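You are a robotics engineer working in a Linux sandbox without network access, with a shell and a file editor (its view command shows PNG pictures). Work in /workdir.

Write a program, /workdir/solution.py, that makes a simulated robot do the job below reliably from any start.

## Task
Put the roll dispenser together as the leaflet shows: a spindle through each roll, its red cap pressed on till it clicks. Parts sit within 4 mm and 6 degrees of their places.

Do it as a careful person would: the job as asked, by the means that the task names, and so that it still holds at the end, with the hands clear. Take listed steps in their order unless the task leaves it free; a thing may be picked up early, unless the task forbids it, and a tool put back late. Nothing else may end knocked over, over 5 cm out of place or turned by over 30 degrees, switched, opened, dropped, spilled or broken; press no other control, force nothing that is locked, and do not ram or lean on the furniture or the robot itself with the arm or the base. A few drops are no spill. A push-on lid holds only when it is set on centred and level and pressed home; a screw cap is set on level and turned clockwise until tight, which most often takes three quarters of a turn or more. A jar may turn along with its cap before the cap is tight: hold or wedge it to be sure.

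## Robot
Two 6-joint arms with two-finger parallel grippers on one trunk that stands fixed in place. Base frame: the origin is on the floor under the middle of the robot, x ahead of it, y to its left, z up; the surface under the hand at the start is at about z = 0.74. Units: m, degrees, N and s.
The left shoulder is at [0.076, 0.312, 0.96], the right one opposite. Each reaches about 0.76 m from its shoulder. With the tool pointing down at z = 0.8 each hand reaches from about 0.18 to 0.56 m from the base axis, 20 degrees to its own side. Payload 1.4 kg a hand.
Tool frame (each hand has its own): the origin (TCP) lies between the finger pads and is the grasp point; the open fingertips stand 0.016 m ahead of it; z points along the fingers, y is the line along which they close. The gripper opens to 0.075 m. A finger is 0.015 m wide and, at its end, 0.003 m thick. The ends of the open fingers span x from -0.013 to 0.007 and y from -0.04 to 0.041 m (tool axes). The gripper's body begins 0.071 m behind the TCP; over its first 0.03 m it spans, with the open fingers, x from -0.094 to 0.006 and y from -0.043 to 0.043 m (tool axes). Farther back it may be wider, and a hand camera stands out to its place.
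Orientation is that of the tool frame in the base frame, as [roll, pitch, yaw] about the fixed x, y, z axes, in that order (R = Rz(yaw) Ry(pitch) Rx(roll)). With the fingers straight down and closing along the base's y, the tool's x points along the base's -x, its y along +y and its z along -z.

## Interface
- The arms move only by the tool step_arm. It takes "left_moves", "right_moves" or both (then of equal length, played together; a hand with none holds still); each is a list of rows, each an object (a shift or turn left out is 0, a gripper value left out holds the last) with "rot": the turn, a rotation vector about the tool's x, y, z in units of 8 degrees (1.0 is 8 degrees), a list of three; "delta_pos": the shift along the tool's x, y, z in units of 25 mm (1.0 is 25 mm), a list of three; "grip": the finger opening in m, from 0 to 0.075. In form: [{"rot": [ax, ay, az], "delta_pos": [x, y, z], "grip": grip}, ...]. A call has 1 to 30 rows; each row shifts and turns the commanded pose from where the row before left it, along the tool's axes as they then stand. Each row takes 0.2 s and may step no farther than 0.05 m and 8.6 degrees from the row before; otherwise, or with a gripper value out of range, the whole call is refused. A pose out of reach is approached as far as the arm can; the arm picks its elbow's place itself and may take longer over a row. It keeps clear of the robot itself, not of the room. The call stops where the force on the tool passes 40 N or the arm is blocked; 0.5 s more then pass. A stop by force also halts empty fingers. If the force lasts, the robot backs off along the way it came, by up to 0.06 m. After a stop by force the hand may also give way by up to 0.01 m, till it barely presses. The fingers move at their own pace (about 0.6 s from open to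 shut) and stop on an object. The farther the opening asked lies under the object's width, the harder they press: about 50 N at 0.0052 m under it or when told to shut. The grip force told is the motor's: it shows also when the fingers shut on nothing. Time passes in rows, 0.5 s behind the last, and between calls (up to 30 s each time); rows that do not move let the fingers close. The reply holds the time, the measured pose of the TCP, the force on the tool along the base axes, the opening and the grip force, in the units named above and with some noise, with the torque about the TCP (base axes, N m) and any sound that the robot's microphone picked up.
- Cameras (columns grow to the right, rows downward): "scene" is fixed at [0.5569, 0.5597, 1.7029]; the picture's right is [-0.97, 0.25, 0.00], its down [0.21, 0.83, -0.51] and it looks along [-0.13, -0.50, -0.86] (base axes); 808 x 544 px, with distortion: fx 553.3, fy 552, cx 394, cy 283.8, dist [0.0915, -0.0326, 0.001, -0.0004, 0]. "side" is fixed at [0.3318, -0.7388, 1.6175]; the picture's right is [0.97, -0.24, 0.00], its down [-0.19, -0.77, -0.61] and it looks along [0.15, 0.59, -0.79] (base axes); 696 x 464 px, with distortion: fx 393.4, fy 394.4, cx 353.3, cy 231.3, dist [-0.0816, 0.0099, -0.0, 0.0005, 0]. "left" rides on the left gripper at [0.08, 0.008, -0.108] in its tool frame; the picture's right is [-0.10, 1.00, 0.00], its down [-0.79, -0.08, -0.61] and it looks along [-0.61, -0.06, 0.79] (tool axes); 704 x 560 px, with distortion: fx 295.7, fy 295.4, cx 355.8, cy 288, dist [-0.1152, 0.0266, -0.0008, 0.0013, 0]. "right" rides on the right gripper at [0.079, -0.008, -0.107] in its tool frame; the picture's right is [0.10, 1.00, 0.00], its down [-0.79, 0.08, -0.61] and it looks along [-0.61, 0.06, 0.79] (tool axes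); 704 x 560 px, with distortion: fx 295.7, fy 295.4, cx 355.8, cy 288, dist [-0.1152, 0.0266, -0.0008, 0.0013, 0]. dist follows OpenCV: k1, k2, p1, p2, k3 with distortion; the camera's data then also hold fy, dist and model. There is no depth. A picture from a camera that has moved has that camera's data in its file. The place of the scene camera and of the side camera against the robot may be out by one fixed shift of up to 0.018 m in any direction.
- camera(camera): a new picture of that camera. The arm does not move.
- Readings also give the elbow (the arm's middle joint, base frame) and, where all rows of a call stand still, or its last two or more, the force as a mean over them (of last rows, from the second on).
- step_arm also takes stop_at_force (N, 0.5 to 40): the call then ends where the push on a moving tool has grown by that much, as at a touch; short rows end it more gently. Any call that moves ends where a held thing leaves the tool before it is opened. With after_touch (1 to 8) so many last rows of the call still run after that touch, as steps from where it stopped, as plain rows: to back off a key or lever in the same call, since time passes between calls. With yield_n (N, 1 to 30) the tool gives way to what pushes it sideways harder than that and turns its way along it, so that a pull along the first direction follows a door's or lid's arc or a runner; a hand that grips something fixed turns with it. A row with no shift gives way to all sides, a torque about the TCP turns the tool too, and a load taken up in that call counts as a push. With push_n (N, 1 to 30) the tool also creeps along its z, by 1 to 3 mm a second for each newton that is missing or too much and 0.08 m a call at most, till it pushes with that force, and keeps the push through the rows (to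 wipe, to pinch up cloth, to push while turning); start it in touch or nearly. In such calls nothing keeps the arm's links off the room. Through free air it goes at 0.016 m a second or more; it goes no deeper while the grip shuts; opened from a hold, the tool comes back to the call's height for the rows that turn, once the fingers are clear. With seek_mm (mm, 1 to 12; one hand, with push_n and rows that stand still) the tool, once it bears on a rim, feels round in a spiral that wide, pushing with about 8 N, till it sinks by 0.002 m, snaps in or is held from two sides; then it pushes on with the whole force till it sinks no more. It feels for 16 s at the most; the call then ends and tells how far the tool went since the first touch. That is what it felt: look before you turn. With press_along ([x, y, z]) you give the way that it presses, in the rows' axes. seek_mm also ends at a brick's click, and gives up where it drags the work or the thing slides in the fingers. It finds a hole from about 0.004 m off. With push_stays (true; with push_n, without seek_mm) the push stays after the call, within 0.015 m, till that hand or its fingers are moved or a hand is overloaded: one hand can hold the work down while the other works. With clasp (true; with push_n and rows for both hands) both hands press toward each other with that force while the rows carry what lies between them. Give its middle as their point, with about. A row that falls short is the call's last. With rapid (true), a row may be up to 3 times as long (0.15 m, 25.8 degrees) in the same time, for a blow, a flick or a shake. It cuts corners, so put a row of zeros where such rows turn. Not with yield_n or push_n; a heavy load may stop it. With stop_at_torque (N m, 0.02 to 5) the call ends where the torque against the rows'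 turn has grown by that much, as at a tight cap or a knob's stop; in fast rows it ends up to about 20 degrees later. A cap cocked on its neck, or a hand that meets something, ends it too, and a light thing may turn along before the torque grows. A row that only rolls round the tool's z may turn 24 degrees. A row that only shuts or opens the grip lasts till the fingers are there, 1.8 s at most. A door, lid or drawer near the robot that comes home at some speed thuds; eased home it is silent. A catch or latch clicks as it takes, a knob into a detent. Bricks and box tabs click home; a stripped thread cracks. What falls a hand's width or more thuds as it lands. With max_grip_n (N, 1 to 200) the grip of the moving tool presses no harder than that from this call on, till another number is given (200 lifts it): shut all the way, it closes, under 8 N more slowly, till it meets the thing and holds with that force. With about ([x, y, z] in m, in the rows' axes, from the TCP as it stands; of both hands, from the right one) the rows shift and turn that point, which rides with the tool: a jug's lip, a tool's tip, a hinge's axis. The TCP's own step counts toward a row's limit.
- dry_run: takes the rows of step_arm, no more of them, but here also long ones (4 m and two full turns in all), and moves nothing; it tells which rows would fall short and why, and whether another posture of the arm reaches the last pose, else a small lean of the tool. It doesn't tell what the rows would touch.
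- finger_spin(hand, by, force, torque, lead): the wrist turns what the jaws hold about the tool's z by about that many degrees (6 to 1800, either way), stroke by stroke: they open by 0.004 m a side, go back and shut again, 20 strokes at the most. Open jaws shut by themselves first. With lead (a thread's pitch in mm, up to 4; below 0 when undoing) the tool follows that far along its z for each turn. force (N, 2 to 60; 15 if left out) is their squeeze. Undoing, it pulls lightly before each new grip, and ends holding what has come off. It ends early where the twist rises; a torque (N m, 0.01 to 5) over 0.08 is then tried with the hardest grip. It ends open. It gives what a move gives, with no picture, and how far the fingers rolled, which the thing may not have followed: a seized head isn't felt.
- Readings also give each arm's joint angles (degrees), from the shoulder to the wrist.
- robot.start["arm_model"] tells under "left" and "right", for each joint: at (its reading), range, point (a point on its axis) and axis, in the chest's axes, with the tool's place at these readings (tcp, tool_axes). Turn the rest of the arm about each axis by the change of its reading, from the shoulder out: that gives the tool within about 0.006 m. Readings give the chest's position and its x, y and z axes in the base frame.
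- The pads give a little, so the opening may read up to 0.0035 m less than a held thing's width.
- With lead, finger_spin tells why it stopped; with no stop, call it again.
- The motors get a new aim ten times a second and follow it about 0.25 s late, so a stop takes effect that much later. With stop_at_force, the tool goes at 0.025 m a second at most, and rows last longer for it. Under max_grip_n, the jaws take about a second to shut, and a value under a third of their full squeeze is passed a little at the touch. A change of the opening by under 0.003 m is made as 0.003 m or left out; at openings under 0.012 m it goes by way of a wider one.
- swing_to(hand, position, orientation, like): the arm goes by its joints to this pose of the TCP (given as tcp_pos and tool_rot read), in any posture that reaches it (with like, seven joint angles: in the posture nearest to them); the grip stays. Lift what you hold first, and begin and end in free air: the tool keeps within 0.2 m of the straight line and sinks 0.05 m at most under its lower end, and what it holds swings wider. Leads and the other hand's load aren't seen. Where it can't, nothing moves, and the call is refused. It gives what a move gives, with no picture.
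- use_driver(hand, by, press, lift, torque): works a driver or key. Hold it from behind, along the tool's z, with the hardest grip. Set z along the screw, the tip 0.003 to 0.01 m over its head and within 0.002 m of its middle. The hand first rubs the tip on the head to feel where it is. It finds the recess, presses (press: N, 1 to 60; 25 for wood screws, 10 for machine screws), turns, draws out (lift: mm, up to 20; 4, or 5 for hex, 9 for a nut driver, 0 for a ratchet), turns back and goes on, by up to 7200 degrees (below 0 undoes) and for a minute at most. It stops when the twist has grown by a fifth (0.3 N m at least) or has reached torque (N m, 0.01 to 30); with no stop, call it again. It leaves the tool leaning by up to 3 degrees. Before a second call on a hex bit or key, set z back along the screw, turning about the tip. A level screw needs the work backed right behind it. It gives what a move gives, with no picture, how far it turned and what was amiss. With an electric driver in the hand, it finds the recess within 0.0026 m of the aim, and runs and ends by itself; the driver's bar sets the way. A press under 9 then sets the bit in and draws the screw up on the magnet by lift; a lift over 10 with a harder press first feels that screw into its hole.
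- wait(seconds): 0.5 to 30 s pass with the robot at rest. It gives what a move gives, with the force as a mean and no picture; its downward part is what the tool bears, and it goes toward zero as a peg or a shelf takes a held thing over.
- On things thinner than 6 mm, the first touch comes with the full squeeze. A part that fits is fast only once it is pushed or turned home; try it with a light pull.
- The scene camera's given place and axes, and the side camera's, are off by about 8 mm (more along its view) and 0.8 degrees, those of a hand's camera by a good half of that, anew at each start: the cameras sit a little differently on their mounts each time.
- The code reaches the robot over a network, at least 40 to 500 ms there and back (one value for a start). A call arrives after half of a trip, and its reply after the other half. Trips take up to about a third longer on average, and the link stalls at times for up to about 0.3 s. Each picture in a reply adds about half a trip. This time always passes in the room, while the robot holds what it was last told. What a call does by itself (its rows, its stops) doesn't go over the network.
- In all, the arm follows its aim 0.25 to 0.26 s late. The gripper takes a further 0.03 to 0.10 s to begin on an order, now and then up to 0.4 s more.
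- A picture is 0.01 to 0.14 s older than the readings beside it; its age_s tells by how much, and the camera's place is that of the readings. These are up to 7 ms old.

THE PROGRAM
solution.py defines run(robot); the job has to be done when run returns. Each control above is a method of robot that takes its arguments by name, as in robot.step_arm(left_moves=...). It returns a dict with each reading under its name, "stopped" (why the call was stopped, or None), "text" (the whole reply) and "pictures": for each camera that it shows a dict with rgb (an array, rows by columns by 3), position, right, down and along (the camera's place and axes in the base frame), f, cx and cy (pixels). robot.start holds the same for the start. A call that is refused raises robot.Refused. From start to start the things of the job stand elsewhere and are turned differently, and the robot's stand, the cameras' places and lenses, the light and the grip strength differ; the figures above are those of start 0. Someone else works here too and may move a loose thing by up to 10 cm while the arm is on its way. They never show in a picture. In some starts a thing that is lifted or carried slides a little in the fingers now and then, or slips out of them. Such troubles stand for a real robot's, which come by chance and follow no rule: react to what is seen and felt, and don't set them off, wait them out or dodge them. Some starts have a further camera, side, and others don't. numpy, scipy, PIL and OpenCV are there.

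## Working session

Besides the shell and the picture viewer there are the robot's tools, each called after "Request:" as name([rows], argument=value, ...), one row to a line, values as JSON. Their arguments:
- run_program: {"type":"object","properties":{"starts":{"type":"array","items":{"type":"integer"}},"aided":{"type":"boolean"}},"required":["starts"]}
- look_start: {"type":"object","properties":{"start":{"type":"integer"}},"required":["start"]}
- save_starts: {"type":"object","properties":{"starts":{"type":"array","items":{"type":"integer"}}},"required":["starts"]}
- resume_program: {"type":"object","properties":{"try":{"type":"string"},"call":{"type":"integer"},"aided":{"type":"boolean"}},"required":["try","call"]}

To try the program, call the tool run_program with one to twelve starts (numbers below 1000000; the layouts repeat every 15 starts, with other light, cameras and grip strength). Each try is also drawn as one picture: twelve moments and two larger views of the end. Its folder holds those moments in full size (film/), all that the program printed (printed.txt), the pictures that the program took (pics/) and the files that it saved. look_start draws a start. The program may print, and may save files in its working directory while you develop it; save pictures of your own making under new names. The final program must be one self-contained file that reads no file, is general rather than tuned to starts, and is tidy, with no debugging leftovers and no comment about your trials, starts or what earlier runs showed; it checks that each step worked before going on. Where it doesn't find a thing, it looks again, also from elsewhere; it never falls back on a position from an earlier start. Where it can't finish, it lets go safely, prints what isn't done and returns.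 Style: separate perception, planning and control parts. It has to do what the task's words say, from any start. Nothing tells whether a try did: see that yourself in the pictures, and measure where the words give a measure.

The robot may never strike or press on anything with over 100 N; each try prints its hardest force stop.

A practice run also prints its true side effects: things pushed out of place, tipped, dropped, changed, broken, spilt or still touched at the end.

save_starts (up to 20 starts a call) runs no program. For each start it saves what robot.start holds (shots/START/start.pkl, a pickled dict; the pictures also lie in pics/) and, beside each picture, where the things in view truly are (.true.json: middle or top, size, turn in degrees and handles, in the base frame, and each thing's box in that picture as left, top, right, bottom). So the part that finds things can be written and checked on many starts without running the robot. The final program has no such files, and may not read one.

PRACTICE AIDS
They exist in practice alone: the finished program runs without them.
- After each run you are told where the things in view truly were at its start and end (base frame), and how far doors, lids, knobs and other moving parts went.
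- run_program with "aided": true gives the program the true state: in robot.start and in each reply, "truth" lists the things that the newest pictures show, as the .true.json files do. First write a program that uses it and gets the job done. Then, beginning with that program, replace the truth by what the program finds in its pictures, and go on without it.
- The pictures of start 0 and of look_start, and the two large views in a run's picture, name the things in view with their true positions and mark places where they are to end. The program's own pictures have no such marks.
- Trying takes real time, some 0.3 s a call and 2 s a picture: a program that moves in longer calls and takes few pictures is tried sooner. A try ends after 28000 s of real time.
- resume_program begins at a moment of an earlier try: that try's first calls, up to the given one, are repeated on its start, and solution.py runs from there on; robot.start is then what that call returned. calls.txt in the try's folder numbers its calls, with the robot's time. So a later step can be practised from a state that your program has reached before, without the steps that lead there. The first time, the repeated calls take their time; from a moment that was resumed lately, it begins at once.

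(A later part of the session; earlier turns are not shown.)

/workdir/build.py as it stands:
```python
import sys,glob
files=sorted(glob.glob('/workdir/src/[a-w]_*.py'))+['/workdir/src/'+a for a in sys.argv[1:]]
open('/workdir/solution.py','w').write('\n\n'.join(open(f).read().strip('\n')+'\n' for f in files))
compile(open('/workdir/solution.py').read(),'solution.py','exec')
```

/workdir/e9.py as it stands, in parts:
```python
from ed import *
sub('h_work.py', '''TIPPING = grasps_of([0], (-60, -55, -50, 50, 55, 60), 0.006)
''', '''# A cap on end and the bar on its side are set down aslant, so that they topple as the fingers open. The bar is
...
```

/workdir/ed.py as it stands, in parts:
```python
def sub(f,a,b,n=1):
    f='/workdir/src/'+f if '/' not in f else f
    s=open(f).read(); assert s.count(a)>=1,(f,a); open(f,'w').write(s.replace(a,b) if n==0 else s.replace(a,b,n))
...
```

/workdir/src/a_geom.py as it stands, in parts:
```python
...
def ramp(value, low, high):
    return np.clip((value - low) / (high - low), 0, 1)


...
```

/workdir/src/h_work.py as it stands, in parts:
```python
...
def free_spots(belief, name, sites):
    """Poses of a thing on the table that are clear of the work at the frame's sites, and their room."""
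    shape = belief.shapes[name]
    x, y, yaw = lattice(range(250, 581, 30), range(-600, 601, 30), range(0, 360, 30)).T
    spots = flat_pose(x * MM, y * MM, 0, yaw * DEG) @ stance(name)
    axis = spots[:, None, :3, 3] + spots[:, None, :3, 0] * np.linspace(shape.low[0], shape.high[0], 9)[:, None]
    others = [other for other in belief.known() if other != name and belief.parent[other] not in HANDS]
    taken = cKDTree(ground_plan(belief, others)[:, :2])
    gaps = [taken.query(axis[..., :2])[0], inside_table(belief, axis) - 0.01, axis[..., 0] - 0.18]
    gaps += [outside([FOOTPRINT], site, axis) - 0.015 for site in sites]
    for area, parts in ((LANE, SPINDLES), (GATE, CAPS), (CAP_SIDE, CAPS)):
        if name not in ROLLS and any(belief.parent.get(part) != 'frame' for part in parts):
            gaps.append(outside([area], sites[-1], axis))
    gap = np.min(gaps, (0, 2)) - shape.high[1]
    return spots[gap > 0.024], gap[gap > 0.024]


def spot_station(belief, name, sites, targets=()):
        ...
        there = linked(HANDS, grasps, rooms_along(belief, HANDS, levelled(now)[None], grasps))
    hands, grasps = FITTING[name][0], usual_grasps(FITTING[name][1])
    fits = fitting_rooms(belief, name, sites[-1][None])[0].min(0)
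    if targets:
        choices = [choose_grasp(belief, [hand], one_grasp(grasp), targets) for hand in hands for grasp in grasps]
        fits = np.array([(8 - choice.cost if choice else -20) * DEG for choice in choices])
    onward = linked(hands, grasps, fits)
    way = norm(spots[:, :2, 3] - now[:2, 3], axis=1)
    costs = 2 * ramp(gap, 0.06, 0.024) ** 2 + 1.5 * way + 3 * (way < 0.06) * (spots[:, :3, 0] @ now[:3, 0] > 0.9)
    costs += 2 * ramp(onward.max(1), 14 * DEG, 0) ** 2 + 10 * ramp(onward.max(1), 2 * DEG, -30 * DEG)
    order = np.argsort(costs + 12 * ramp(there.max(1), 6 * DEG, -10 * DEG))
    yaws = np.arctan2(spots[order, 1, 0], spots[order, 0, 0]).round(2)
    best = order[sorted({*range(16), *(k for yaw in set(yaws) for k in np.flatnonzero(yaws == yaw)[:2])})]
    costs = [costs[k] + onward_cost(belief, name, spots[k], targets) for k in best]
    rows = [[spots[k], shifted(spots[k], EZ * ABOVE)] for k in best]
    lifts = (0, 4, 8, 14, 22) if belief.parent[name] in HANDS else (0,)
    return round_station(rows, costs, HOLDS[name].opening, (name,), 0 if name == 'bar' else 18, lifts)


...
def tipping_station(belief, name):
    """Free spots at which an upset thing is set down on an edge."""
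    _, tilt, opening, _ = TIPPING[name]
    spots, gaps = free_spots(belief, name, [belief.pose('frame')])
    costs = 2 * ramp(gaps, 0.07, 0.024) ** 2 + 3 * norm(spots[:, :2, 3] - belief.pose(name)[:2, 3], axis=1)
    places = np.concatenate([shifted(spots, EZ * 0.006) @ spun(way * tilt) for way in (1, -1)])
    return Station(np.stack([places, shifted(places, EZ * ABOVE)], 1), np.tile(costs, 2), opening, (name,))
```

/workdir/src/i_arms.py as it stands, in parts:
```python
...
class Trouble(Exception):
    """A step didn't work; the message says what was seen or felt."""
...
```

View /workdir/runs/044_start1219/film.png

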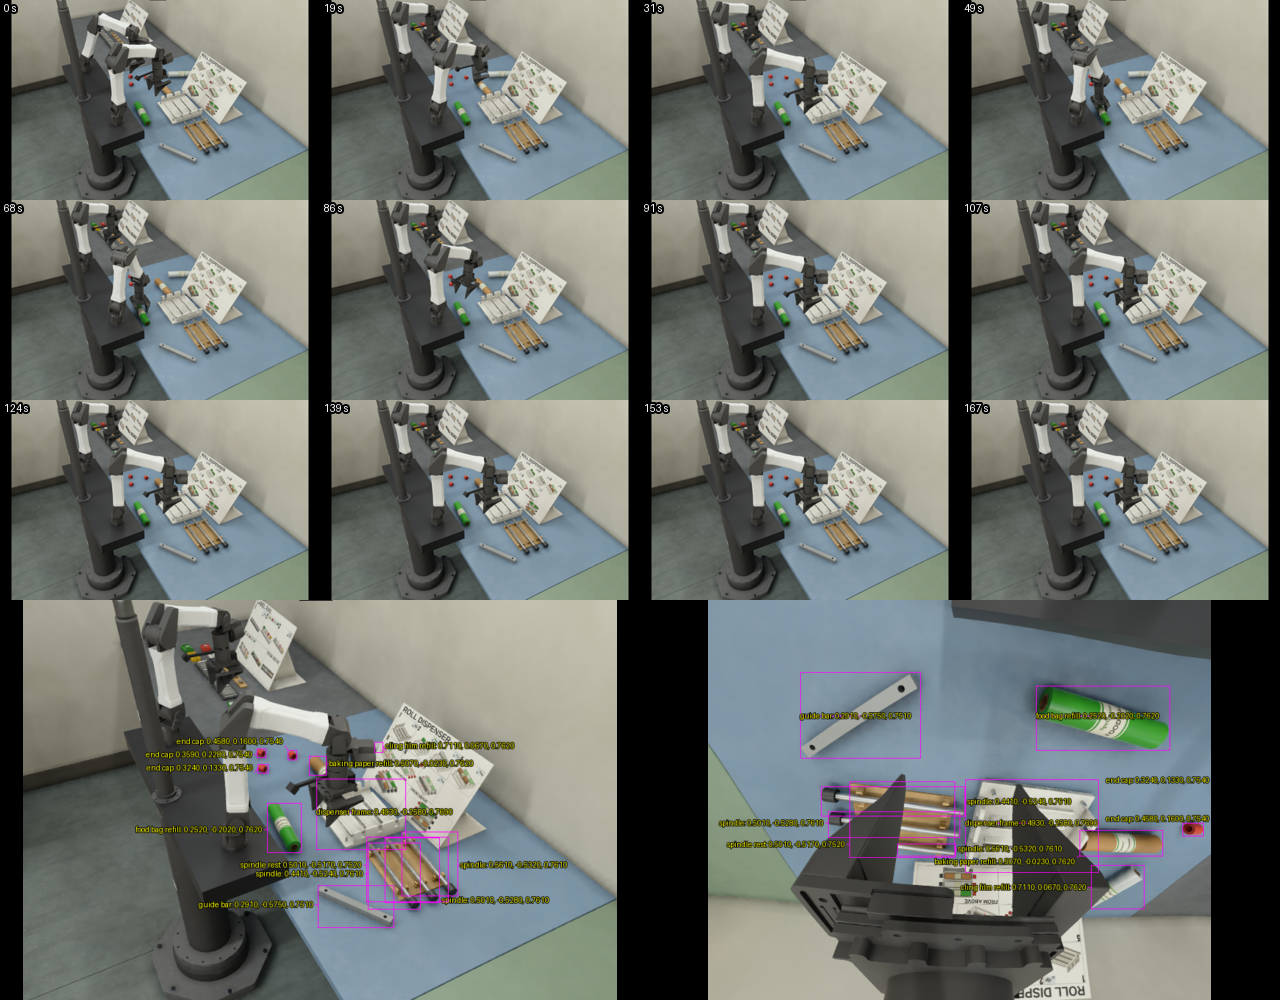

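```bash
cd /workdir; cat ed.py; cat dev.py; cat fall.sh; sed -n 1,60p fake.py; grep -n "def ramp" -A4 src/a_geom.py; grep -n "def lattice" -A4 src/a_geom.py
```

```text
def sub(f,a,b,n=1):
    f='/workdir/src/'+f if '/' not in f else f
    s=open(f).read(); assert s.count(a)>=1,(f,a); open(f,'w').write(s.replace(a,b) if n==0 else s.replace(a,b,n))
def between(f,a,b,new):
    f='/workdir/src/'+f if '/' not in f else f
    s=open(f).read(); i=s.index(a); j=s.index(b,i) if b else len(s); open(f,'w').write(s[:i]+new+s[j:])
import pickle,json,glob,time,sys,os
for f in sorted(glob.glob('/workdir/src/[a-w]_*.py')): exec(compile(open(f).read(),f,'exec'))
from mont import mont
np.set_printoptions(precision=2,suppress=True,linewidth=190)
def truth(start):
    T={}
    for f in glob.glob(f'/workdir/shots/{start}/pics/*.true.json'):
        for t in json.load(open(f))['things']:
            if 'centre' in t: T[(t['name'],tuple(t['centre']))]=t
    return [T[k] for k in sorted(T)]
def start_of(s): return pickle.load(open(f'/workdir/shots/{s}/start.pkl','rb'))
TW=np.array([MM]*3+[DEG]*3)
KIND={'dispenser frame':['frame'],'spindle rest':['rest'],'food bag refill':['green roll'],'cling film refill':['white roll'],'baking paper refill':['brown roll'],'guide bar':['bar'],'spindle':list(SPINDLES),'end cap':list(CAPS)}
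def read_pose(r,h): return pose(r[h+'_tcp_pos'],Rotation.from_euler('xyz',r[h+'_tool_rot'],degrees=True).as_matrix())
def compare(B,TR):
    out=[]
    for n in THINGS:
        if not B.knows(n): out.append(n+':-'); continue
        T=B.pose(n); c=[t for t in TR if n in KIND.get(t['name'],[])]
        if not c: out.append('%s:(%.3f %.3f %.0f)'%(n,T[0,3],T[1,3],heading(T)/DEG)); continue
        t=min(c,key=lambda t:norm(t['centre'][:2]-T[:2,3])); yaw=t['yaw']-(90 if n in SPINDLES+CAPS else 0)
        out.append('%s:%d/%d'%(n.replace('spindle ','s').replace(' roll','').replace('ap ',''),norm(t['centre'][:2]-T[:2,3])/MM,wrap(heading(T)/DEG-yaw,180 if n in ROLLS+('bar','rest') else 360)))
    return ' '.join(out)
def drawn(B,E,name,p,z=1,things=None,gain=1):
    v=View(p,E.table_tone.get(name)); cam='camera '+name; E.cover_robot(v,cam); im=np.clip(p['rgb'][:,:,::-1]*float(gain),0,255).astype(np.uint8); e=cv2.morphologyEx(v.open,cv2.MORPH_GRADIENT,np.ones((2,2),np.uint8))>0; im[e]=(0,200,200)
    im=cv2.resize(im,None,fx=z,fy=z,interpolation=cv2.INTER_CUBIC)
    for n in things or B.known():
        F=E.fitter(n,v,cam); T=B.relative(n,cam)[0]; ed=F.visible(T); u=v.project(apply(T,ed.point))
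        for a,b in zip(u[v.shows(u)],ed.outward.any(1)[v.shows(u)]): cv2.circle(im,tuple(((a+.5)*z*16-8).astype(int).tolist()),10,(255,0,255) if b else (0,0,255),-1,shift=4)
    return im
def fresh(st,verbose=False):
    B=Belief(); E=Eyes(B)
    if verbose: chatty(E,verbose)
    for h in HANDS: B.set_reading(h,read_pose(st,h)); B.opening[h]=st[h+'_width']
    return B,E
def load_log(path):
    f=open(path if path.endswith('.pkl') else glob.glob(f'/workdir/runs/{path}*')[0]+'/log.pkl','rb'); L=[]
    while 1:
        try: L.append(pickle.load(f))
        except EOFError: return L
def load_state(path):
    B=Belief(); E=Eyes(B); b,e=pickle.load(open(path,'rb'))[:2]; B.__dict__.update(b); E.__dict__.update(e); return B,E

def chatty(E,who=True):
    fitter=E.fitter
    def wrapped(t,view,cam,shape=None):
        F=fitter(t,view,cam,shape); fit=F.fit
        def f(*a):
            s=fit(*a)
            if who is True or t in who: print('   ',t,cam[7:],'sd%.1f'%(np.sqrt(np.trace(a[1][:3,:3]))/MM),None if s is None else '%d m%.2f c%.2f e%.0f sh%.2f'%s[3:8], '' if s is None else 'surp %.1f'%E.belief.surprise(t,cam,s), '' if s is None else (E.belief.pose(cam)@s.pose)[:3,3]/MM, '' if s is None else round(heading(E.belief.pose(cam)@s.pose)/DEG))
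            return s
        F.fit=f; return F
    E.fitter=wrapped
#!/bin/bash
# usage: fall.sh [jitter]
j=${1:-0}
(python3 fake.py 0 0.$j 2.$j 4.$j 6.$j 8.$j 10.$j 12.$j > f0.txt 2>&1 ) & python3 fake.py 0 1.$j 3.$j 5.$j 7.$j 9.$j 11.$j 13.$j 14.$j > f1.txt 2>&1; wait; grep -hv "put together" f0.txt f1.txt | cut -c1-330 | uniq -c
"""Offline kinematic stand-in for the robot: exercises planner + job logic."""
import sys,os
os.environ['OMP_NUM_THREADS']=os.environ['OPENBLAS_NUM_THREADS']='1'
_argv=sys.argv; __name__='x'
exec(open('/workdir/top.py').read())
import traceback
LEAFLET={0:(.722,-.065,-85),1:(.689,.23,-94),2:(.698,.038,-89),3:(.741,.095,-90),4:(.627,-.284,-88),5:(.732,-.383,-75),6:(.726,.118,-85),7:(.725,-.064,-79),8:(.743,.14,-78),9:(.713,.05,-92),10:(.672,.276,-89),11:(.738,-.239,-83),12:(.769,-.051,-95),13:(.724,.122,-94),14:(.714,-.322,-89)}
def tops():
    if not os.path.exists('/workdir/tops.pkl'):
        out={}
        for s in range(15):
            st=start_of(s); B,E=fresh(st); E.see('scene',st['pictures']['scene']); out[s]=B.table_top
        pickle.dump(out,open('/workdir/tops.pkl','wb'))
    return pickle.load(open('/workdir/tops.pkl','rb'))
def near(sh,p):
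    p=p[((p>sh.low-.007)&(p<sh.high+.007)).all(1)]
    return sh.distance(p).min() if len(p) else 1
class Fake:
    class Refused(Exception): pass
    def __init__(s,start,verbose=0,jitter=0):
        st=start_of(start); s.layout=start%15; s.verbose=verbose; s.rng=np.random.default_rng(start+100*jitter)
        s.P=true_poses(truth(start)); x,y,a=LEAFLET[s.layout]; s.P['leaflet']=flat_pose(x,y,TABLE,a*DEG)
        if jitter:
            D=flat_pose(*s.rng.normal(size=2)*0.008,0,s.rng.normal()*1*DEG); s.P={n:D@T for n,T in s.P.items()}
        for n in s.P:
            if n not in SPINDLES: s.P[n]=flat_pose(*s.P[n][:2,3],0,heading(s.P[n]))@stance(n)
        if s.P['rest'][:3,0]@s.P['spindle 1'][:3,0]<0: s.P['rest']=s.P['rest']@HALF_TURN
        for n,T in zip(SPINDLES,REST_SLOTS): s.P[n]=s.P['rest']@T
        s.P0=dict(s.P)
        s.tool={h:read_pose(st,h) for h in HANDS}; s.aim=dict(s.tool); s.w=dict.fromkeys(HANDS,OPEN); s.held={h:None for h in HANDS}
        s.t=0; s.pics=0; s.calls=0; s.cpu=time.process_time(); s.compute=0; s.worst=0; s.heard=None; s.clicked=set(); s.on_rest=set(SPINDLES); s.frames=[]
        s.mount={h:inverse(s.tool[h])@pose(st['pictures'][h]['position'],Rotation.from_matrix(np.c_[st['pictures'][h]['right'],st['pictures'][h]['down'],st['pictures'][h]['along']]).as_matrix()) for h in HANDS}
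        s.start=s.reply(); s.start['pictures']=dict.fromkeys(('scene','left','right')); s.touch={}; s.pushed={}
    def reply(s):
        r={'time':s.t,'stopped':None,'text':'','heard':s.heard}; s.heard=None
        for h in HANDS:
            r[h+'_tcp_pos']=s.tool[h][:3,3]; r[h+'_tool_rot']=Rotation.from_matrix(s.tool[h][:3,:3]).as_euler('xyz',degrees=True); r[h+'_width']=s.w[h]; r[h+'_wrist_force']=-s.job.arms.push[h].force if hasattr(s,'job') else np.zeros(3)
        s.cpu=time.process_time(); return r
    def enter(s):
        d=time.process_time()-s.cpu; s.compute+=d; s.worst=max(s.worst,d); s.t+=d+0.3; s.calls+=1
        if s.verbose>1 and d>1.5: print('      [compute %.1f]'%d,[f.name for f in traceback.extract_stack()[3:-2]][-5:])
    def wait(s,seconds): s.enter(); s.t+=seconds; return s.reply()
    def camera(s,camera): s.enter(); s.pics+=1; s.t+=0.7; r=s.reply(); r['pictures']={camera:None}; return r
    def step_arm(s,left_moves=None,right_moves=None,max_grip_n=None,rapid=False):
        s.enter(); M={h:m for h,m in (('left',left_moves),('right',right_moves)) if m}
        n=len(next(iter(M.values()))); assert 1<=n<=30 and all(len(m)==n for m in M.values()); s.t+=0.2*n+0.5
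        for k in range(n):
            for h,m in M.items():
                r=m[k]; dp=np.array(r['delta_pos'])*.025; dr=np.array(r['rot'])*8*DEG
                if norm(dp)>0.05*(1+2*rapid) or norm(dr)>8.6*DEG*(1+2*rapid): raise s.Refused('row too long %s %s'%(dp,dr/DEG))
                s.aim[h]=s.aim[h]@pose(dp,turn(dr))
                q=solve_joints(shifted(s.aim[h],-shoulder(h))); q0=q
                for _ in range(25*bool(norm(s.job.arms.push[h].force))): q=q+0.4*(q0-lead_for(s.job.arms.push[h],q)-q)
                before=s.tool[h]; s.tool[h]=shifted(chain(q)[0],shoulder(h))
                if 'grip' in r: s.grip(h,r['grip'])
                if s.held[h]:
                    name,local=s.held[h]; T=s.tool[h]@local; s.P[name]=T
                    if name in SPINDLES and norm(before[:3,3]-s.tool[h][:3,3])>2*MM: s.on_rest.discard(name)
                if s.w[h]<2*MM:
                    for name in ('bar',*ROLLS):
122:def ramp(value, low, high):
123-    return np.clip((value - low) / (high - low), 0, 1)
124-
125-
126-def lattice(*axes):
126:def lattice(*axes):
127-    return np.array(list(itertools.product(*axes)), float)
128-
129-
130-def line_of_poses(A, B, step, angle_step=6 * DEG):
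```

```bash
cd /workdir; cat src/i_arms.py; grep -n "class Sweep" -A45 src/e_view.py src/f_eyes.py | cut -d- -f2- | cut -c1-140 | head -70
```

```text
# ======================================================================================
# Control
# ======================================================================================
class Trouble(Exception):
    """A step didn't work; the message says what was seen or felt."""


class Crowded(Trouble):
    """The robot kept a hand short of its aim, as it does to keep the arms apart."""


Push = namedtuple('Push', 'force point')
NO_PUSH = Push(np.zeros(3), np.zeros(3))
TOOL_POINTS = ((0, 0, 0), (0.05, 0, 0), (0, 0.05, 0))


def lead_for(push, q):
    """The angles by which the motors have to lead the joints for the tool to exert a push."""
    T, points, axes = chain(q)
    return np.cross(axes, apply(T, push.point) - points) @ push.force / JOINT_STIFFNESS


def within_limits(q):
    return np.clip(q, JOINT_LOW + (0, 0, ELBOW_KINK, 0, 0, 0), JOINT_HIGH)


class Arms:
    """Moves the tools to where they truly are to be, and keeps the belief's readings fresh.

    The joints are springs: to bear a load, each motor's aim has to lead its joint by some angle.
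    A stretched arm follows its readings less well, so it moves slowly.
    """
    ROW_TIME, ROW_TURN, ROW_SHIFT, STRETCHED = 0.2, 8 * DEG, 0.025, ELBOW_KINK + 30 * DEG

    def __init__(self, robot, belief):
        self.robot, self.belief = robot, belief
        self.push, self.clicks = dict.fromkeys(HANDS, NO_PUSH), 0
        self.take(robot.start)
        self.aim = dict(belief.read_joints)

    def take(self, reply):
        self.reply = reply
        heard = str(reply.get('heard'))
        self.clicks += ('snap' in heard or 'click' in heard) - ('pop' in heard)
        for hand in HANDS:
            self.belief.set_reading(hand, self.reading(hand))
            self.belief.opening[hand] = reply[f'{hand}_width']

    def reading(self, hand):
        R = Rotation.from_euler('xyz', self.reply[f'{hand}_tool_rot'], degrees=True).as_matrix()
        return pose(self.reply[f'{hand}_tcp_pos'], R)

    def thrust(self, hand):
        """The force that pushes the tool back along its fingers."""
        return -self.reading(hand)[:3, 2] @ self.reply[f'{hand}_wrist_force']

    def give(self, hand, force):
        """How far the aim has to lie beyond what the tool touches for it to press with this force."""
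        lead = lead_for(Push(force, np.zeros(3)), self.belief.read_joints[hand])
        return lead ** 2 @ JOINT_STIFFNESS / norm(force)

    def spare_lead(self, hand):
        """The lead beyond what the hand's push takes, which friction and unknown loads take up."""
        q = self.belief.read_joints[hand]
        return self.aim[hand] - q - lead_for(self.push[hand], q)

    def aims(self, hand, joints, speed, ease=False):
        """The motors' aims, row by row, that go through these true joint angles; with ease they shed the spare lead."""
        way = np.vstack([self.belief.joints(hand), *joints]) - self.belief.local[f'joints {hand}']
        way = np.vstack([way[0], *(joint_line(a, b, 2 * DEG) for a, b in zip(way, way[1:]))])
        spare = np.outer(np.linspace(1, 1 - ease, len(way)), self.spare_lead(hand))
        way += [lead_for(self.push[hand], q) for q in way] + spare
        way[1:] = within_limits(way[1:])
        poses = [chain(q)[0] for q in way]
        twists = np.array([twist_between(a, b) for a, b in zip(poses, poses[1:])])
        turns = np.maximum(norm(twists[:, 3:], axis=1), 0.9 * np.abs(np.diff(way, axis=0)).max(1))
        paces = np.minimum(speed / 0.15, np.where(way[1:, 2] < self.STRETCHED, 0.33, 1))
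        shares = np.maximum(norm(twists[:, :3], axis=1) / (speed * self.ROW_TIME), turns / (self.ROW_TURN * paces))
        clock = np.r_[0, np.cumsum(shares + 1e-9)]
        ticks = np.linspace(0, clock[-1], int(clock[-1]) + 2)[1:]
        return list(np.transpose([np.interp(ticks, clock, q) for q in way.T]))

    def rows(self, hand, aims):
        poses = [chain(q)[0] for q in [self.aim[hand], *aims]]
        steps = [inverse(a) @ b for a, b in zip(poses, poses[1:])]
        return [{'rot': list(turn_vector(step[:3, :3]) / self.ROW_TURN),
                 'delta_pos': list(step[:3, 3] / self.ROW_SHIFT)} for step in steps]

    def play(self, aims, grips=None, **options):
        """Moves the hands through rows of aims of one length; returns the trouble that cut this short, if any."""
        for first in range(0, len(next(iter(aims.values()))), 30):
            moves = {f'{hand}_moves': self.rows(hand, own[first:first + 30]) for hand, own in aims.items()}
            for hand, opening in (grips or {}).items():
                moves[f'{hand}_moves'][0]['grip'] = opening
            try:
                self.take(self.robot.step_arm(**moves, **options))
            except self.robot.Refused as refusal:
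                raise Trouble(f'a move was refused: {refusal}') from None
            stopped = self.reply['stopped']
            short = [hand for hand in aims if f'{hand} hand out of reach' in self.reply['text']]
            if stopped:
                self.push.update(dict.fromkeys(aims, NO_PUSH))
                self.rest(1)
            for hand, own in aims.items():
                q = self.belief.read_joints[hand]
                self.aim[hand] = q + lead_for(self.push[hand], q) if stopped or hand in short else own[:first + 30][-1]
            self.check_loads()
            if stopped or short:
                return Trouble(f'a move was {stopped}') if stopped else Crowded(f'the {short[0]} hand was kept short')
        return None

    def rest(self, seconds):
        self.take(self.robot.wait(seconds=seconds))

    def check_loads(self):
        for hand in HANDS:
            load = self.belief.load(hand)
            if load and self.belief.opening[hand] < 0.6 * HOLDS[load].width:
                self.belief.let_fall(load)
                raise Trouble(f'the {load} is no longer in the {hand} hand')

    def joints_for(self, hand, tools):
        joints, room = self.belief.joints_for(hand, tools)
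        if np.min(room) < min(self.belief.joints_for(hand, self.belief.pose(hand))[1], 0) - 1.5 * DEG:
            raise Trouble(f'the {hand} hand cannot reach there')
        return joints

    def way_to(self, hand, tool, opening=None):
        return plan_way(self.belief, hand, self.joints_for(hand, tool), max(self.belief.opening[hand], opening or 0))

    def travel(self, hand, way, opening=None, speed=0.19):
        """Goes through the air along a planned way."""
        empty = not self.belief.load(hand)
        trouble = self.play({hand: self.aims(hand, way, speed, empty)}, None if opening is None else {hand: opening})
        if trouble and self.miss(hand, self.belief.tool_at(hand, way[-1])) > 0.025:
            raise trouble
        if empty:
            self.drop_stale_lead(hand)

    def drop_stale_lead(self, hand):
        """A stop shifts the aim by an unknown amount; a light hand in free air shows where it has got to."""
        if np.abs(self.spare_lead(hand)).max() > 1.2 * DEG:
            self.aim[hand] = self.belief.read_joints[hand]

    def line(self, hand, *tools, speed=0.08, ease=False):
        """Goes along straight lines through the poses."""
        corners = [self.belief.pose(hand), *tools]
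        poses = [T for a, b in zip(corners, corners[1:]) for T in line_of_poses(a, b, 0.01)]
        trouble = self.play({hand: self.aims(hand, self.joints_for(hand, poses), speed, ease)})
        if trouble and not (isinstance(trouble, Crowded) and self.miss(hand, tools[-1]) < 3 * MM):
            raise trouble

    def miss(self, hand, tool, points=TOOL_POINTS):
        """How far the worst of these points of the tool's frame is from where the pose would have it."""
        return norm(apply(self.belief.pose(hand), points) - apply(tool, points), axis=1).max()

    def settle(self, hand, tool, tolerance=1.5 * MM, points=TOOL_POINTS[:1]):
        """Works off what the soft joints fall short by."""
        for _ in range(3):
            if self.miss(hand, tool, points) > tolerance:
                self.line(hand, tool)

    def sink(self, hand, depth, points=TOOL_POINTS[:1]):
        """Lowers the tool in steps too short to press hard; returns whether nothing held any of its points up."""
        start, most = self.belief.pose(hand), np.clip(self.give(hand, EZ * 14), 3 * MM, 13 * MM)
        count = int(depth / most) + 1
        for done in range(1, count + 1):
            self.line(hand, shifted(self.belief.pose(hand), EZ * -depth / count), speed=0.025)
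            sunk = (apply(start, points) - apply(self.belief.pose(hand), points))[:, 2].min()
            if depth * done / count - sunk > max(most / 2, 3 * MM):
                return False
        return True

    def aim_for(self, hand, push):
        q = self.belief.read_joints[hand]
        return within_limits(q + self.spare_lead(hand) + lead_for(push, q))

    def can_keep(self, pushes):
        """Whether the aims stay so near to the tools that the robot doesn't take the arms for blocked."""
        return all(norm((chain(self.aim_for(hand, push))[0] - chain(self.belief.read_joints[hand])[0])[:3, 3]) < 0.092
                   for hand, push in pushes.items())

    def have_room(self, pushes):
        """Whether the joints' ranges allow for the leads that the pushes take."""
        aims = np.array([q + lead_for(pushes[hand], q) for hand, q in self.belief.read_joints.items()])
        return np.abs(aims - within_limits(aims)).max() < 3 * DEG

    def exert(self, pushes, sharply=False):
        """Changes the hands' pushes (forces in the base frame, at points of the tools) without moving them."""
        goals = {hand: self.aim_for(hand, push) for hand, push in pushes.items()}
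        count = int(max(norm(goals[hand] - self.aim[hand]) for hand in goals) / ((23 if sharply else 2.5) * DEG)) + 1
        self.push.update(pushes)
        aims = {hand: list(np.linspace(self.aim[hand], goals[hand], count + 1)[1:]) for hand in goals}
        trouble = self.play(aims, rapid=sharply)
        return self.check_pushes() or trouble

    def check_pushes(self):
        """The robot may give up strong pushes without a word; the forces show what is left of them."""
        ways = {hand: unit(push.force) for hand, push in self.push.items() if push.force.any()}
        felt = {hand: -way @ self.reply[f'{hand}_wrist_force'] for hand, way in ways.items()}
        asked = sum(norm(push.force) for push in self.push.values())
        if asked < 20 or sum(felt.values()) > 0.6 * asked:
            return None
        for hand, way in ways.items():
            q, self.push[hand] = self.belief.read_joints[hand], Push(way * felt[hand], self.push[hand].point)
            self.aim[hand] = q + lead_for(self.push[hand], q)
        return Trouble('the robot gave the push up')

    def relax(self):
        """Ends the pushes, after a small first step that shows whether they have been kept up."""
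        for share in (0.88, 0.0):
            self.exert({hand: Push(share * push.force, push.point) for hand, push in self.push.items()})

    def grip(self, hand, opening, force=200):
        self.play({hand: [self.aim[hand]]}, {hand: opening}, max_grip_n=force)
        return self.belief.opening[hand]
src/f_eyes.py:21:class Sweep:
22-    """Searches the whole table, as one picture shows it, for a shape's colours."""
23-    STEP = 0.004
24-    XS, YS = np.arange(0.0, 1.1, STEP), np.arange(-1.1, 1.1, STEP)
25-    GRID = np.stack(np.meshgrid(XS, YS, [0.0], indexing='ij'), -1).reshape(-1, 3)
26-
27-    def __init__(self, view, camera):
28-        self.view, self.to_camera, self.pixels = view, inverse(camera), {}
29-        blue = (self.layer(TABLE, BLUE) > 0).reshape(len(self.XS), -1).astype(np.uint8)
30-        top = self.GRID[cv2.morphologyEx(blue, cv2.MORPH_OPEN, np.ones((7, 7), np.uint8)).ravel() > 0, :2]
31-        self.low, self.high = (top.min(0), top.max(0)) if len(top) else (np.zeros(2), np.ones(2))
32-        low, high = np.maximum(self.low - 0.1, (0.12, -0.95)), np.minimum(self.high + 0.1, (0.9, 0.95))
33-        inside = ((self.GRID[:, :2] > low) & (self.GRID[:, :2] < high)).all(1)
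34-        self.spots = np.flatnonzero(inside & ~is_grazed(camera, self.GRID))
35-
36-    def layer(self, height, colour):
37-        """A plan of the colour at this height: 0.5 where it shows, -0.5 where not, 0 where hidden."""
38-        height = TABLE + round((height - TABLE) / 0.006) * 0.006
39-        if height not in self.pixels:
40-            self.pixels[height] = self.view.index(self.view.project(apply(self.to_camera, self.GRID + EZ * height)))
41-        return ((self.view.colours[colour] - 0.5) * self.view.open)[self.pixels[height]]
42-
43-    def offsets(self, points, yaw):
44-        cells = np.round(points @ turn(EZ * yaw).T / self.STEP).astype(int)
45-        return cells[:, 0] * len(self.YS) + cells[:, 1]
46-
47-    @staticmethod
48-    def mean(layer, spots, offsets):
49-        return layer.take(spots + offsets[:, None], mode='clip').mean(0)
50-
51-    def candidates(self, shape, lie, yaws, count):
52-        patches = [(apply(lie, points), colour) for points, colour in shape.patches]
53-        layers = [self.layer(points[:, 2].mean(), colour) for points, colour in patches]
54-        corners = apply(lie, np.vstack(shape.corners))
55-        low, high, main = corners.min(0) - 0.007, corners.max(0) + 0.007, patches[0][1]
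56-        shares = lattice(*[np.linspace(0, 1, 7)] * 2, [0])
57-        ring = low + shares[(shares[:, :2] % 1 == 0).any(1)] * (high - low)
58-        around = np.minimum(self.layer(TABLE, main), self.layer(min(high[2] - 0.007, TABLE + 0.05), main))
59-        size = (high - low)[:2]
60-        stride = 2 if size.min() > 0.05 else 1
61-        spots = self.spots[(self.spots % len(self.YS) % stride == 0) & (self.spots // len(self.YS) % stride == 0)]
62-        found = []
63-        for yaw in yaws:
64-            offsets = [self.offsets(points, yaw) for points, _ in patches]
65-            left = spots
66-            for pair in offsets[0][[[1, -2], [2, -1]]]:
```

```bash
cd /workdir; python3 - <<'E'
from ed import *
sub('h_work.py','''    """Poses of a thing on the table that are clear of the work at the frame's sites, and their room."""''',
'''    """Poses of a thing on the table that are clear of the work at the frame's sites, and their room.

    On a crowded table, tighter spots have to do.
    """''')
sub('h_work.py','''    return spots[gap > 0.024], gap[gap > 0.024]
''','''    free = gap >= np.clip(np.sort(gap)[-60], 0.01, 0.024)
    if not free.any():
        raise Trouble(f'there is no room on the table for the {name}')
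    return spots[free], gap[free]


def tightness(gap):
    return 2 * ramp(gap, 0.06, 0.024) ** 2 + 2 * ramp(gap, 0.024, 0.01)
''')
sub('h_work.py','''    costs = 2 * ramp(gap, 0.06, 0.024) ** 2 + 1.5 * way''','''    costs = tightness(gap) + 1.5 * way''')
sub('h_work.py','''    best = order[sorted({*range(16), *(k for yaw in set(yaws) for k in np.flatnonzero(yaws == yaw)[:2])})]
''','''    best = dict.fromkeys([*order[:16], *(k for yaw in np.unique(yaws) for k in order[yaws == yaw][:2])])
''')
sub('h_work.py','''    costs = 2 * ramp(gaps, 0.07, 0.024) ** 2 + 3 * norm''','''    costs = tightness(gaps - 0.005) + 3 * norm''')
E
python3 build.py x_dev.py; grep -n "TABLE\b" src/a_geom.py src/c_shape.py | head -3
```

```text
src/a_geom.py:22:TABLE = 0.74
```

Request:
run_program(starts=[1219,214], aided=true)

```text
start 1219: the program ran to its end; ended at 638 s after 388 calls; force stops 0; side effects: none; picture: runs/045_start1219/film.png
truly, at the start (base frame, m): dispenser frame middle [0.493, -0.258, 0.769], turned -93.0 degrees; baking paper refill middle [0.507, -0.023, 0.762], turned -89.0 degrees; cling film refill middle [0.711, 0.067, 0.762], turned -25.0 degrees; food bag refill middle [0.256, -0.202, 0.762], turned -96.0 degrees; spindle middle [0.441, -0.524, 0.761], turned -4.0 degrees; spindle middle [0.501, -0.528, 0.761], turned -4.0 degrees; spindle middle [0.561, -0.532, 0.761], turned -4.0 degrees; guide bar middle [0.291, -0.575, 0.751], turned -58.0 degrees; end cap middle [0.324, 0.133, 0.754], turned 26.0 degrees; end cap middle [0.359, 0.228, 0.754], turned 25.0 degrees; end cap middle [0.458, 0.16, 0.754], turned 2.0 degrees; spindle rest middle [0.501, -0.517, 0.752], turned -94.0 degrees; leaflet middle [0.724, -0.283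, 0.873], turned -88.0 degrees
truly, at the end (base frame, m): dispenser frame middle [0.362, -0.228, 0.769], turned -115.0 degrees; baking paper refill middle [0.323, -0.21, 0.776], turned -115.0 degrees; cling film refill middle [0.377, -0.235, 0.776], turned -114.0 degrees; food bag refill middle [0.431, -0.259, 0.776], turned -114.0 degrees; spindle middle [0.429, -0.263, 0.776], turned -25.0 degrees; spindle middle [0.375, -0.238, 0.776], turned -25.0 degrees; spindle middle [0.32, -0.213, 0.776], turned -25.0 degrees; guide bar middle [0.282, -0.191, 0.765], turned 65.0 degrees; end cap middle [0.484, -0.144, 0.776], turned 155.0 degrees; end cap middle [0.374, -0.094, 0.776], turned -25.0 degrees; end cap middle [0.429, -0.119, 0.776], turned -24.0 degrees; red label screen middle [0.407, 0.525, 0.746], turned -85.0 degrees; spindle rest middle [0.502, -0.517, 0.752], turned -94.0 degrees; yellow label screen middle [0.492, 0.547, 0.746], turned -93.0 degrees
Setback Trouble('the frame cannot be slid to its site') call 38
The dispenser is put together.

start 214: the program ran to its end; ended at 694 s after 384 calls; force stops 0; side effects: none; picture: runs/045_start214/film.png
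truly, at the start (base frame, m): dispenser frame middle [0.493, -0.258, 0.769], turned -93.0 degrees; baking paper refill middle [0.507, -0.023, 0.762], turned -89.0 degrees; cling film refill middle [0.711, 0.067, 0.762], turned -25.0 degrees; food bag refill middle [0.256, -0.202, 0.762], turned -96.0 degrees; spindle middle [0.441, -0.524, 0.761], turned -4.0 degrees; spindle middle [0.501, -0.528, 0.761], turned -4.0 degrees; spindle middle [0.561, -0.532, 0.761], turned -4.0 degrees; guide bar middle [0.291, -0.575, 0.751], turned -58.0 degrees; end cap middle [0.324, 0.133, 0.754], turned 26.0 degrees; end cap middle [0.359, 0.228, 0.754], turned 25.0 degrees; end cap middle [0.458, 0.16, 0.754], turned 2.0 degrees; spindle rest middle [0.501, -0.517, 0.752], turned -94.0 degrees
truly, at the end (base frame, m): dispenser frame middle [0.345, -0.233, 0.769], turned -111.0 degrees; baking paper refill middle [0.304, -0.217, 0.776], turned -111.0 degrees; cling film refill middle [0.36, -0.239, 0.776], turned -111.0 degrees; food bag refill middle [0.416, -0.259, 0.776], turned -111.0 degrees; spindle middle [0.414, -0.264, 0.776], turned -21.0 degrees; spindle middle [0.358, -0.243, 0.776], turned -21.0 degrees; spindle middle [0.302, -0.221, 0.776], turned -21.0 degrees; guide bar middle [0.263, -0.201, 0.765], turned 69.0 degrees; end cap middle [0.406, -0.121, 0.776], turned -21.0 degrees; end cap middle [0.35, -0.099, 0.776], turned -21.0 degrees; end cap middle [0.462, -0.142, 0.776], turned -21.0 degrees; red label screen middle [0.407, 0.525, 0.746], turned -85.0 degrees; yellow label screen middle [0.492, 0.547, 0.746], turned -93.0 degrees; spindle rest middle [0.502, -0.517, 0.752], turned -94.0 degrees
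The dispenser is put together.
```

```bash
cd /workdir; python3 chk.py 045; grep -n "====\|TROUBLE" runs/045_start1219/trace.txt | head -30; sed -n 1,70p runs/045_start1219/trace.txt | cut -c1-210
```

```text
045_start1219 n 10 worst 1.1 | baki -0.2,1.0 | clin 0.1,0.6 | food -0.5,-0.4 | spin 0.0,-0.5 | spin -0.3,-0.0 | spin -0.2,-0.4 | bar -0.4,0.9 | cap -0.1,0.1 | cap 0.1,-0.7 | cap 0.0,-0.3
045_start214 n 10 worst 1.8 | baki 0.1,-0.0 | clin 0.1,0.2 | food -1.8,-0.4 | spin -0.4,-0.4 | spin 0.5,-0.2 | spin 0.6,-0.4 | bar 0.2,1.0 | cap 0.4,-0.2 | cap 0.5,-0.4 | cap -0.5,-0.4
17:==== place_frame() after call 16 t32
18:==== place_frame() after call 16 t32
32:==== place_frame() after call 29 t64
41:TROUBLE Trouble('the frame cannot be slid to its site') ['attempt', 'method', 'place_frame']
49:==== place_frame() after call 45 t91
50:==== place_frame() after call 45 t91
66:==== seat_roll(0,) after call 60 t119
84:==== seat_roll(1,) after call 77 t146
118:==== seat_roll(2,) after call 111 t207
134:==== fit_spindle() after call 126 t229
169:==== adjust('green roll', 0) after call 160 t280
181:==== fit_spindle() after call 171 t304
215:==== adjust('white roll', 1) after call 204 t358
229:==== fit_spindle() after call 217 t383
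261:==== fit_cap() after call 248 t436
296:==== fit_cap() after call 276 t475
337:==== fit_cap() after call 308 t523
382:==== fit_bar() after call 343 t575
411:==== adjust('brown roll', 2) after call 371 t614
422:==== inspect() after call 381 t628
  1 t11 park>retire>travel L n12 at[270 420 970] F[3 0 1] w74.9 lead[0 0 0 0 0 0] push0   
  2 t13 park>retire>travel R n5 at[ 269 -420  970] F[-2  1 -2] w74.9 lead[0 0 0 0 0 0] push0   
3 LOOK scene by look_from_afar 1.0s frame:-8,-8,0/0 rest:-8,-10,0/0 green:-8,-7,0/0 brown:-5,-7,0/-1 bar:-10,-9,0/0 s1:-9,-9,0/0 s2:-9,-10,0/0 s3:-9,-10,0/0 c1:-6,-5,0/2 c2:-5,-7,0/-1 c3:-5,-5,0/2
4 LOOK side by look_from_afar 0.7s frame:-7,-8,0/0 rest:-8,-10,0/0 green:-8,-7,0/0 white:-5,-8,0/0 brown:-6,-7,0/-1 bar:-10,-9,0/0 s1:-9,-9,0/0 s2:-9,-10,0/0 s3:-9,-10,0/0 c1:-6,-5,0/2 c2:-5,-6,0/0 c3:-5,-5,0/1
  5 t16 survey>go>travel R n3 at[ 359 -360  950] F[-3  0  0] w74.9 lead[0 0 0 0 0 0] push0   
6 LOOK right by survey 1.1s frame:-3,-10,0/0 rest:-4,-11,0/0 green:-4,-8,0/0 white:0,-9,0/0 brown:-1,-8,0/-1 bar:-5,-10,0/0 s1:-5,-10,0/0 s2:-5,-11,0/0 s3:-5,-11,0/0
  7 t20 survey>go>travel R n7 at[ 399 -120  932] F[1 1 0] w74.9 lead[ 0  0  0 -1  0  0] push0   
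8 LOOK right by survey 0.7s frame:-1,-7,0/0 rest:(500,-526,740/-94) white:2,-7,0/0 brown:2,-6,0/-1 s1:-2,-8,0/0 s2:-2,-8,0/0 s3:-2,-8,-1/0 c2:2,-5,0/0
  9 t22 survey>go>travel L n3 at[359 361 951] F[-1  0  0] w74.9 lead[ 0  0  0 -1  0  0] push0   
10 LOOK left by survey 0.8s frame:-2,-5,0/0 white:0,-4,0/0 brown:-1,-3,0/-1 c1:-1,-2,0/2 c2:-1,-3,0/0 c3:-1,-1,0/1
  11 t26 park>retire>travel R n10 at[ 270 -421  970] F[0 1 0] w74.9 lead[0 0 0 0 0 0] push0   
  12 t28 survey>go>travel L n7 at[398 120 930] F[2 0 1] w74.9 lead[0 0 0 0 0 0] push0   
13 LOOK left by survey 0.7s frame:-2,-5,0/0 white:0,-4,0/0 brown:-1,-4,0/-1 c1:-2,-2,0/1 c2:-1,-2,0/0 c3:-1,-2,0/1
  14 t32 park>retire>travel L n10 at[272 419 969] F[1 2 1] w74.9 lead[0 0 0 0 0 0] push0   
15 LOOK scene by look_from_afar 1.0s frame:-2,-5,0/0 rest:-2,-7,0/0 green:-3,-4,0/0 brown:-1,-4,0/-1 bar:-3,-6,0/0 s1:-3,-6,0/0 s2:-3,-6,0/0 s3:-3,-6,-1/0 c1:-2,-2,0/1 c2:-1,-3,0/0 c3:-1,-2,0/1
16 LOOK side by look_from_afar 0.7s frame:-2,-5,0/0 rest:-2,-7,0/0 green:-3,-4,0/0 white:0,-5,0/0 brown:-1,-4,0/-1 bar:-3,-6,0/0 s1:-3,-6,0/0 s2:-4,-6,0/0 s3:-3,-6,0/0 c1:-2,-2,0/1 c2:-1,-2,0/0 c3:-1,-2,0/1
==== place_frame() after call 16 t32
==== place_frame() after call 16 t32
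  17 t44 approach>go>travel R n11 at[ 252 -206  835] F[0 0 1] w58.1 lead[0 0 0 0 0 0] push0   
18 LOOK right by confirm 0.8s frame:-2,-5,0/0 green:-2,-4,0/0 brown:0,-4,0/-1
  19 t46 close_in>descend>line R n3 at[ 253 -206  800] F[-1 -1  2] w58.1 lead[0 0 0 0 0 0] push0   
  20 t48 close_in>descend>line R n3 at[ 254 -206  770] F[-1  0  2] w58.1 lead[0 0 0 0 0 0] push0   
  21 t50 take>close_in>grip R n1 at[ 254 -207  769] F[ 0 -1  0] w43.7 lead[0 0 0 0 0 0] push0   
  22 t52 carry>lift>line R n5 at[ 254 -206  829] F[ 1  2 -2] w43.7 lead[0 0 0 0 0 0] push0 on frame [  44.8 -245.1   80.7] [-134.8 -234.5   81.4]  
  23 t56 lay_down>go>travel R n9 at[338  28 818] F[-2 -4 -1] w43.7 lead[ 0  0 -1  0  0  0] push0   
24 LOOK right by lay_down 0.5s green:-1,-3,0/0 c1:-1,-2,0/1 c2:0,-2,0/0 c3:-1,-2,0/1
  25 t59 carry>lay_down>line R n3 at[340  28 783] F[0 0 0] w43.7 lead[0 0 0 0 0 0] push0   
  26 t61 carry>lay_down>line R n3 at[340  31 769] F[-4 -3  5] w43.7 lead[ 0  0  0 -1  0  0] push0   
  27 t62 lay_down>let_go>grip R n1 at[340  31 767] F[ 0 -1  0] w57.8 lead[ 0  0  0 -1  0  0] push0   
  28 t64 let_go>back_off>line R n5 at[340  32 829] F[ 1  0 -1] w57.8 lead[0 0 0 1 0 0] push0   
29 LOOK right by confirm 0.4s green:-1,-2,0/0 c1:-1,-2,0/1 c2:0,-2,0/0 c3:-1,-2,0/1
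==== place_frame() after call 29 t64
  30 t70 approach>go>travel R n20 at[ 479 -371  846] F[2 0 0] w29.6 lead[0 0 0 0 0 0] push0   
31 RETAKE right 1.2s
33 LOOK right by confirm 3.1s frame:-2,-5,0/0 rest:-1,-6,0/0 brown:0,-4,0/-1 s1:-2,-6,0/0 s2:-2,-7,0/0 s3:-2,-6,0/0
  34 t79 approach>go>travel R n5 at[ 370 -364  846] F[2 0 0] w29.6 lead[0 0 0 0 0 0] push0   
35 LOOK right by confirm 1.0s frame:-2,-5,0/0 rest:-1,-6,0/0 brown:0,-3,0/-1 s1:-2,-6,0/0 s2:-2,-7,0/0 s3:-2,-6,0/0
  36 t82 close_in>descend>line R n3 at[ 372 -365  813] F[-1  0  0] w29.6 lead[ 0  0  1 -1  0  0] push0   
  37 t84 close_in>descend>line R n3 at[ 370 -364  780] F[0 0 2] w29.6 lead[ 0  0  0  0  0 -1] push0   
  38 t85 take>close_in>grip R n1 at[ 370 -364  780] F[1 0 2] w8.0 lead[0 0 0 0 0 0] push0   
TROUBLE Trouble('the frame cannot be slid to its site') ['attempt', 'method', 'place_frame']
  39 t86 attempt>empty_hand>exert L n1 at[272 418 969] F[-1  0  0] w74.9 lead[ 0  0  0  0  0 -1] push0   
  40 t87 attempt>empty_hand>exert R n1 at[ 370 -364  780] F[-1  0  2] w8.0 lead[0 0 0 0 0 0] push0   
  41 t88 empty_hand>let_go>grip R n1 at[ 371 -364  779] F[-2  0  1] w41.8 lead[0 0 0 0 0 0] push0   
  42 t90 let_go>back_off>line R n5 at[ 371 -365  843] F[ 0  0 -2] w41.8 lead[0 0 0 0 0 0] push0   
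  43 t91 park>retire>travel R n5 at[ 271 -419  969] F[ 3 -1  1] w41.8 lead[0 0 0 1 0 1] push0   
44 LOOK scene by take_stock 0.7s frame:-2,-6,0/0 rest:-1,-7,0/0 green:-1,-2,0/0 brown:0,-4,0/-1 bar:-2,-6,0/0 s1:-2,-6,0/0 s2:-2,-7,0/0 s3:-2,-6,0/0 c1:-1,-2,0/1 c2:-1,-2,0/0 c3:-1,-2,0/1
45 LOOK side by take_stock 0.8s frame:-2,-5,0/0 rest:-1,-6,0/0 green:-1,-3,1/0 white:1,-4,0/0 brown:0,-3,0/-1 bar:-2,-6,0/0 s1:-2,-6,0/0 s2:-2,-7,0/0 s3:-2,-6,0/0 c1:-1,-2,0/1 c2:-1,-2,-1/0 c3:-1,-2,0/1
==== place_frame() after call 45 t91
==== place_frame() after call 45 t91
  46 t101 approach>go>travel R n5 at[ 370 -365  846] F[-2  1  1] w30.0 lead[0 0 0 0 0 0] push0   
47 LOOK right by confirm 1.0s frame:-2,-5,0/0 rest:-1,-6,0/0 s1:-2,-6,0/0 s2:-2,-6,0/0 s3:-2,-6,0/0
  48 t104 close_in>descend>line R n3 at[ 372 -364  811] F[ 0 -1  2] w30.0 lead[ 0  0  0  0  0 -1] push0   
  49 t105 close_in>descend>line R n3 at[ 372 -363  780] F[0 0 0] w30.0 lead[ 0  0  0 -1  0 -1] push0   
  50 t106 take>close_in>grip R n1 at[ 371 -363  779] F[-5  0  0] w8.0 lead[0 0 0 0 0 0] push0   
  51 t108 place_frame>slide_frame>exert R n2 at[ 370 -362  780] F[ 3 -2 -7] w8.0 lead[0 0 0 0 0 0] push8   
  52 t111 place_frame>slide_frame>line R n11 at[ 301 -325  785] F[ 0  5 -1] w8.4 lead[ 0  0  0 -1 -3  1] push8   
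  53 t112 slide_frame>settle>line R n1 at[ 301 -328  784] F[5 6 4] w8.4 lead[ 0  1  1 -1 -6  2] push8   
  54 t112 slide_frame>settle>line R n1 at[ 300 -329  783] F[ 3  8 12] w8.4 lead[ 0  1  1 -2 -8  2] push8   
  55 t114 slide_frame>settle>line R n1 at[ 300 -330  783] F[ 6  8 16] w8.0 lead[  0   1   1  -2 -10   3] push8   
  56 t115 place_frame>slide_frame>exert R n2 at[ 298 -330  782] F[ 4 11 24] w8.0 lead[  0   1   0  -1 -10   3] push0   
  57 t116 place_frame>slide_frame>line R n3 at[ 300 -328  783] F[ 0  4 15] w8.0 lead[ 0  1  1 -1 -1  0] push0   
  58 t117 slide_frame>let_go>grip R n1 at[ 298 -329  780] F[0 1 1] w30.0 lead[ 0  0  0 -1  0  0] push0   
  59 t119 let_go>back_off>line R n5 at[ 298 -331  843] F[-1  0 -1] w30.0 lead[0 0 0 1 0 0] push0   
60 LOOK right by confirm 0.9s frame:-4,-5,0/0 rest:-4,-7,0/0 brown:-2,-4,0/-1 bar:-5,-6,0/0 s1:-4,-6,0/0
==== seat_roll(0,) after call 60 t119
  61 t125 approach>go>travel R n22 at[340  30 835] F[1 2 0] w57.8 lead[0 0 0 0 0 0] push0   
62 LOOK right by confirm 0.5s frame:-3,-5,0/0 green:-3,-3,1/0 c1:-3,-2,0/1 c2:-2,-2,-1/0 c3:-2,-2,0/1
  63 t127 close_in>descend>line R n3 at[338  30 803] F[1 0 2] w57.8 lead[0 0 0 0 0 0] push0   
  64 t129 close_in>descend>line R n3 at[338  30 770] F[-1  0  2] w57.8 lead[0 0 0 0 0 0] push0   
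```

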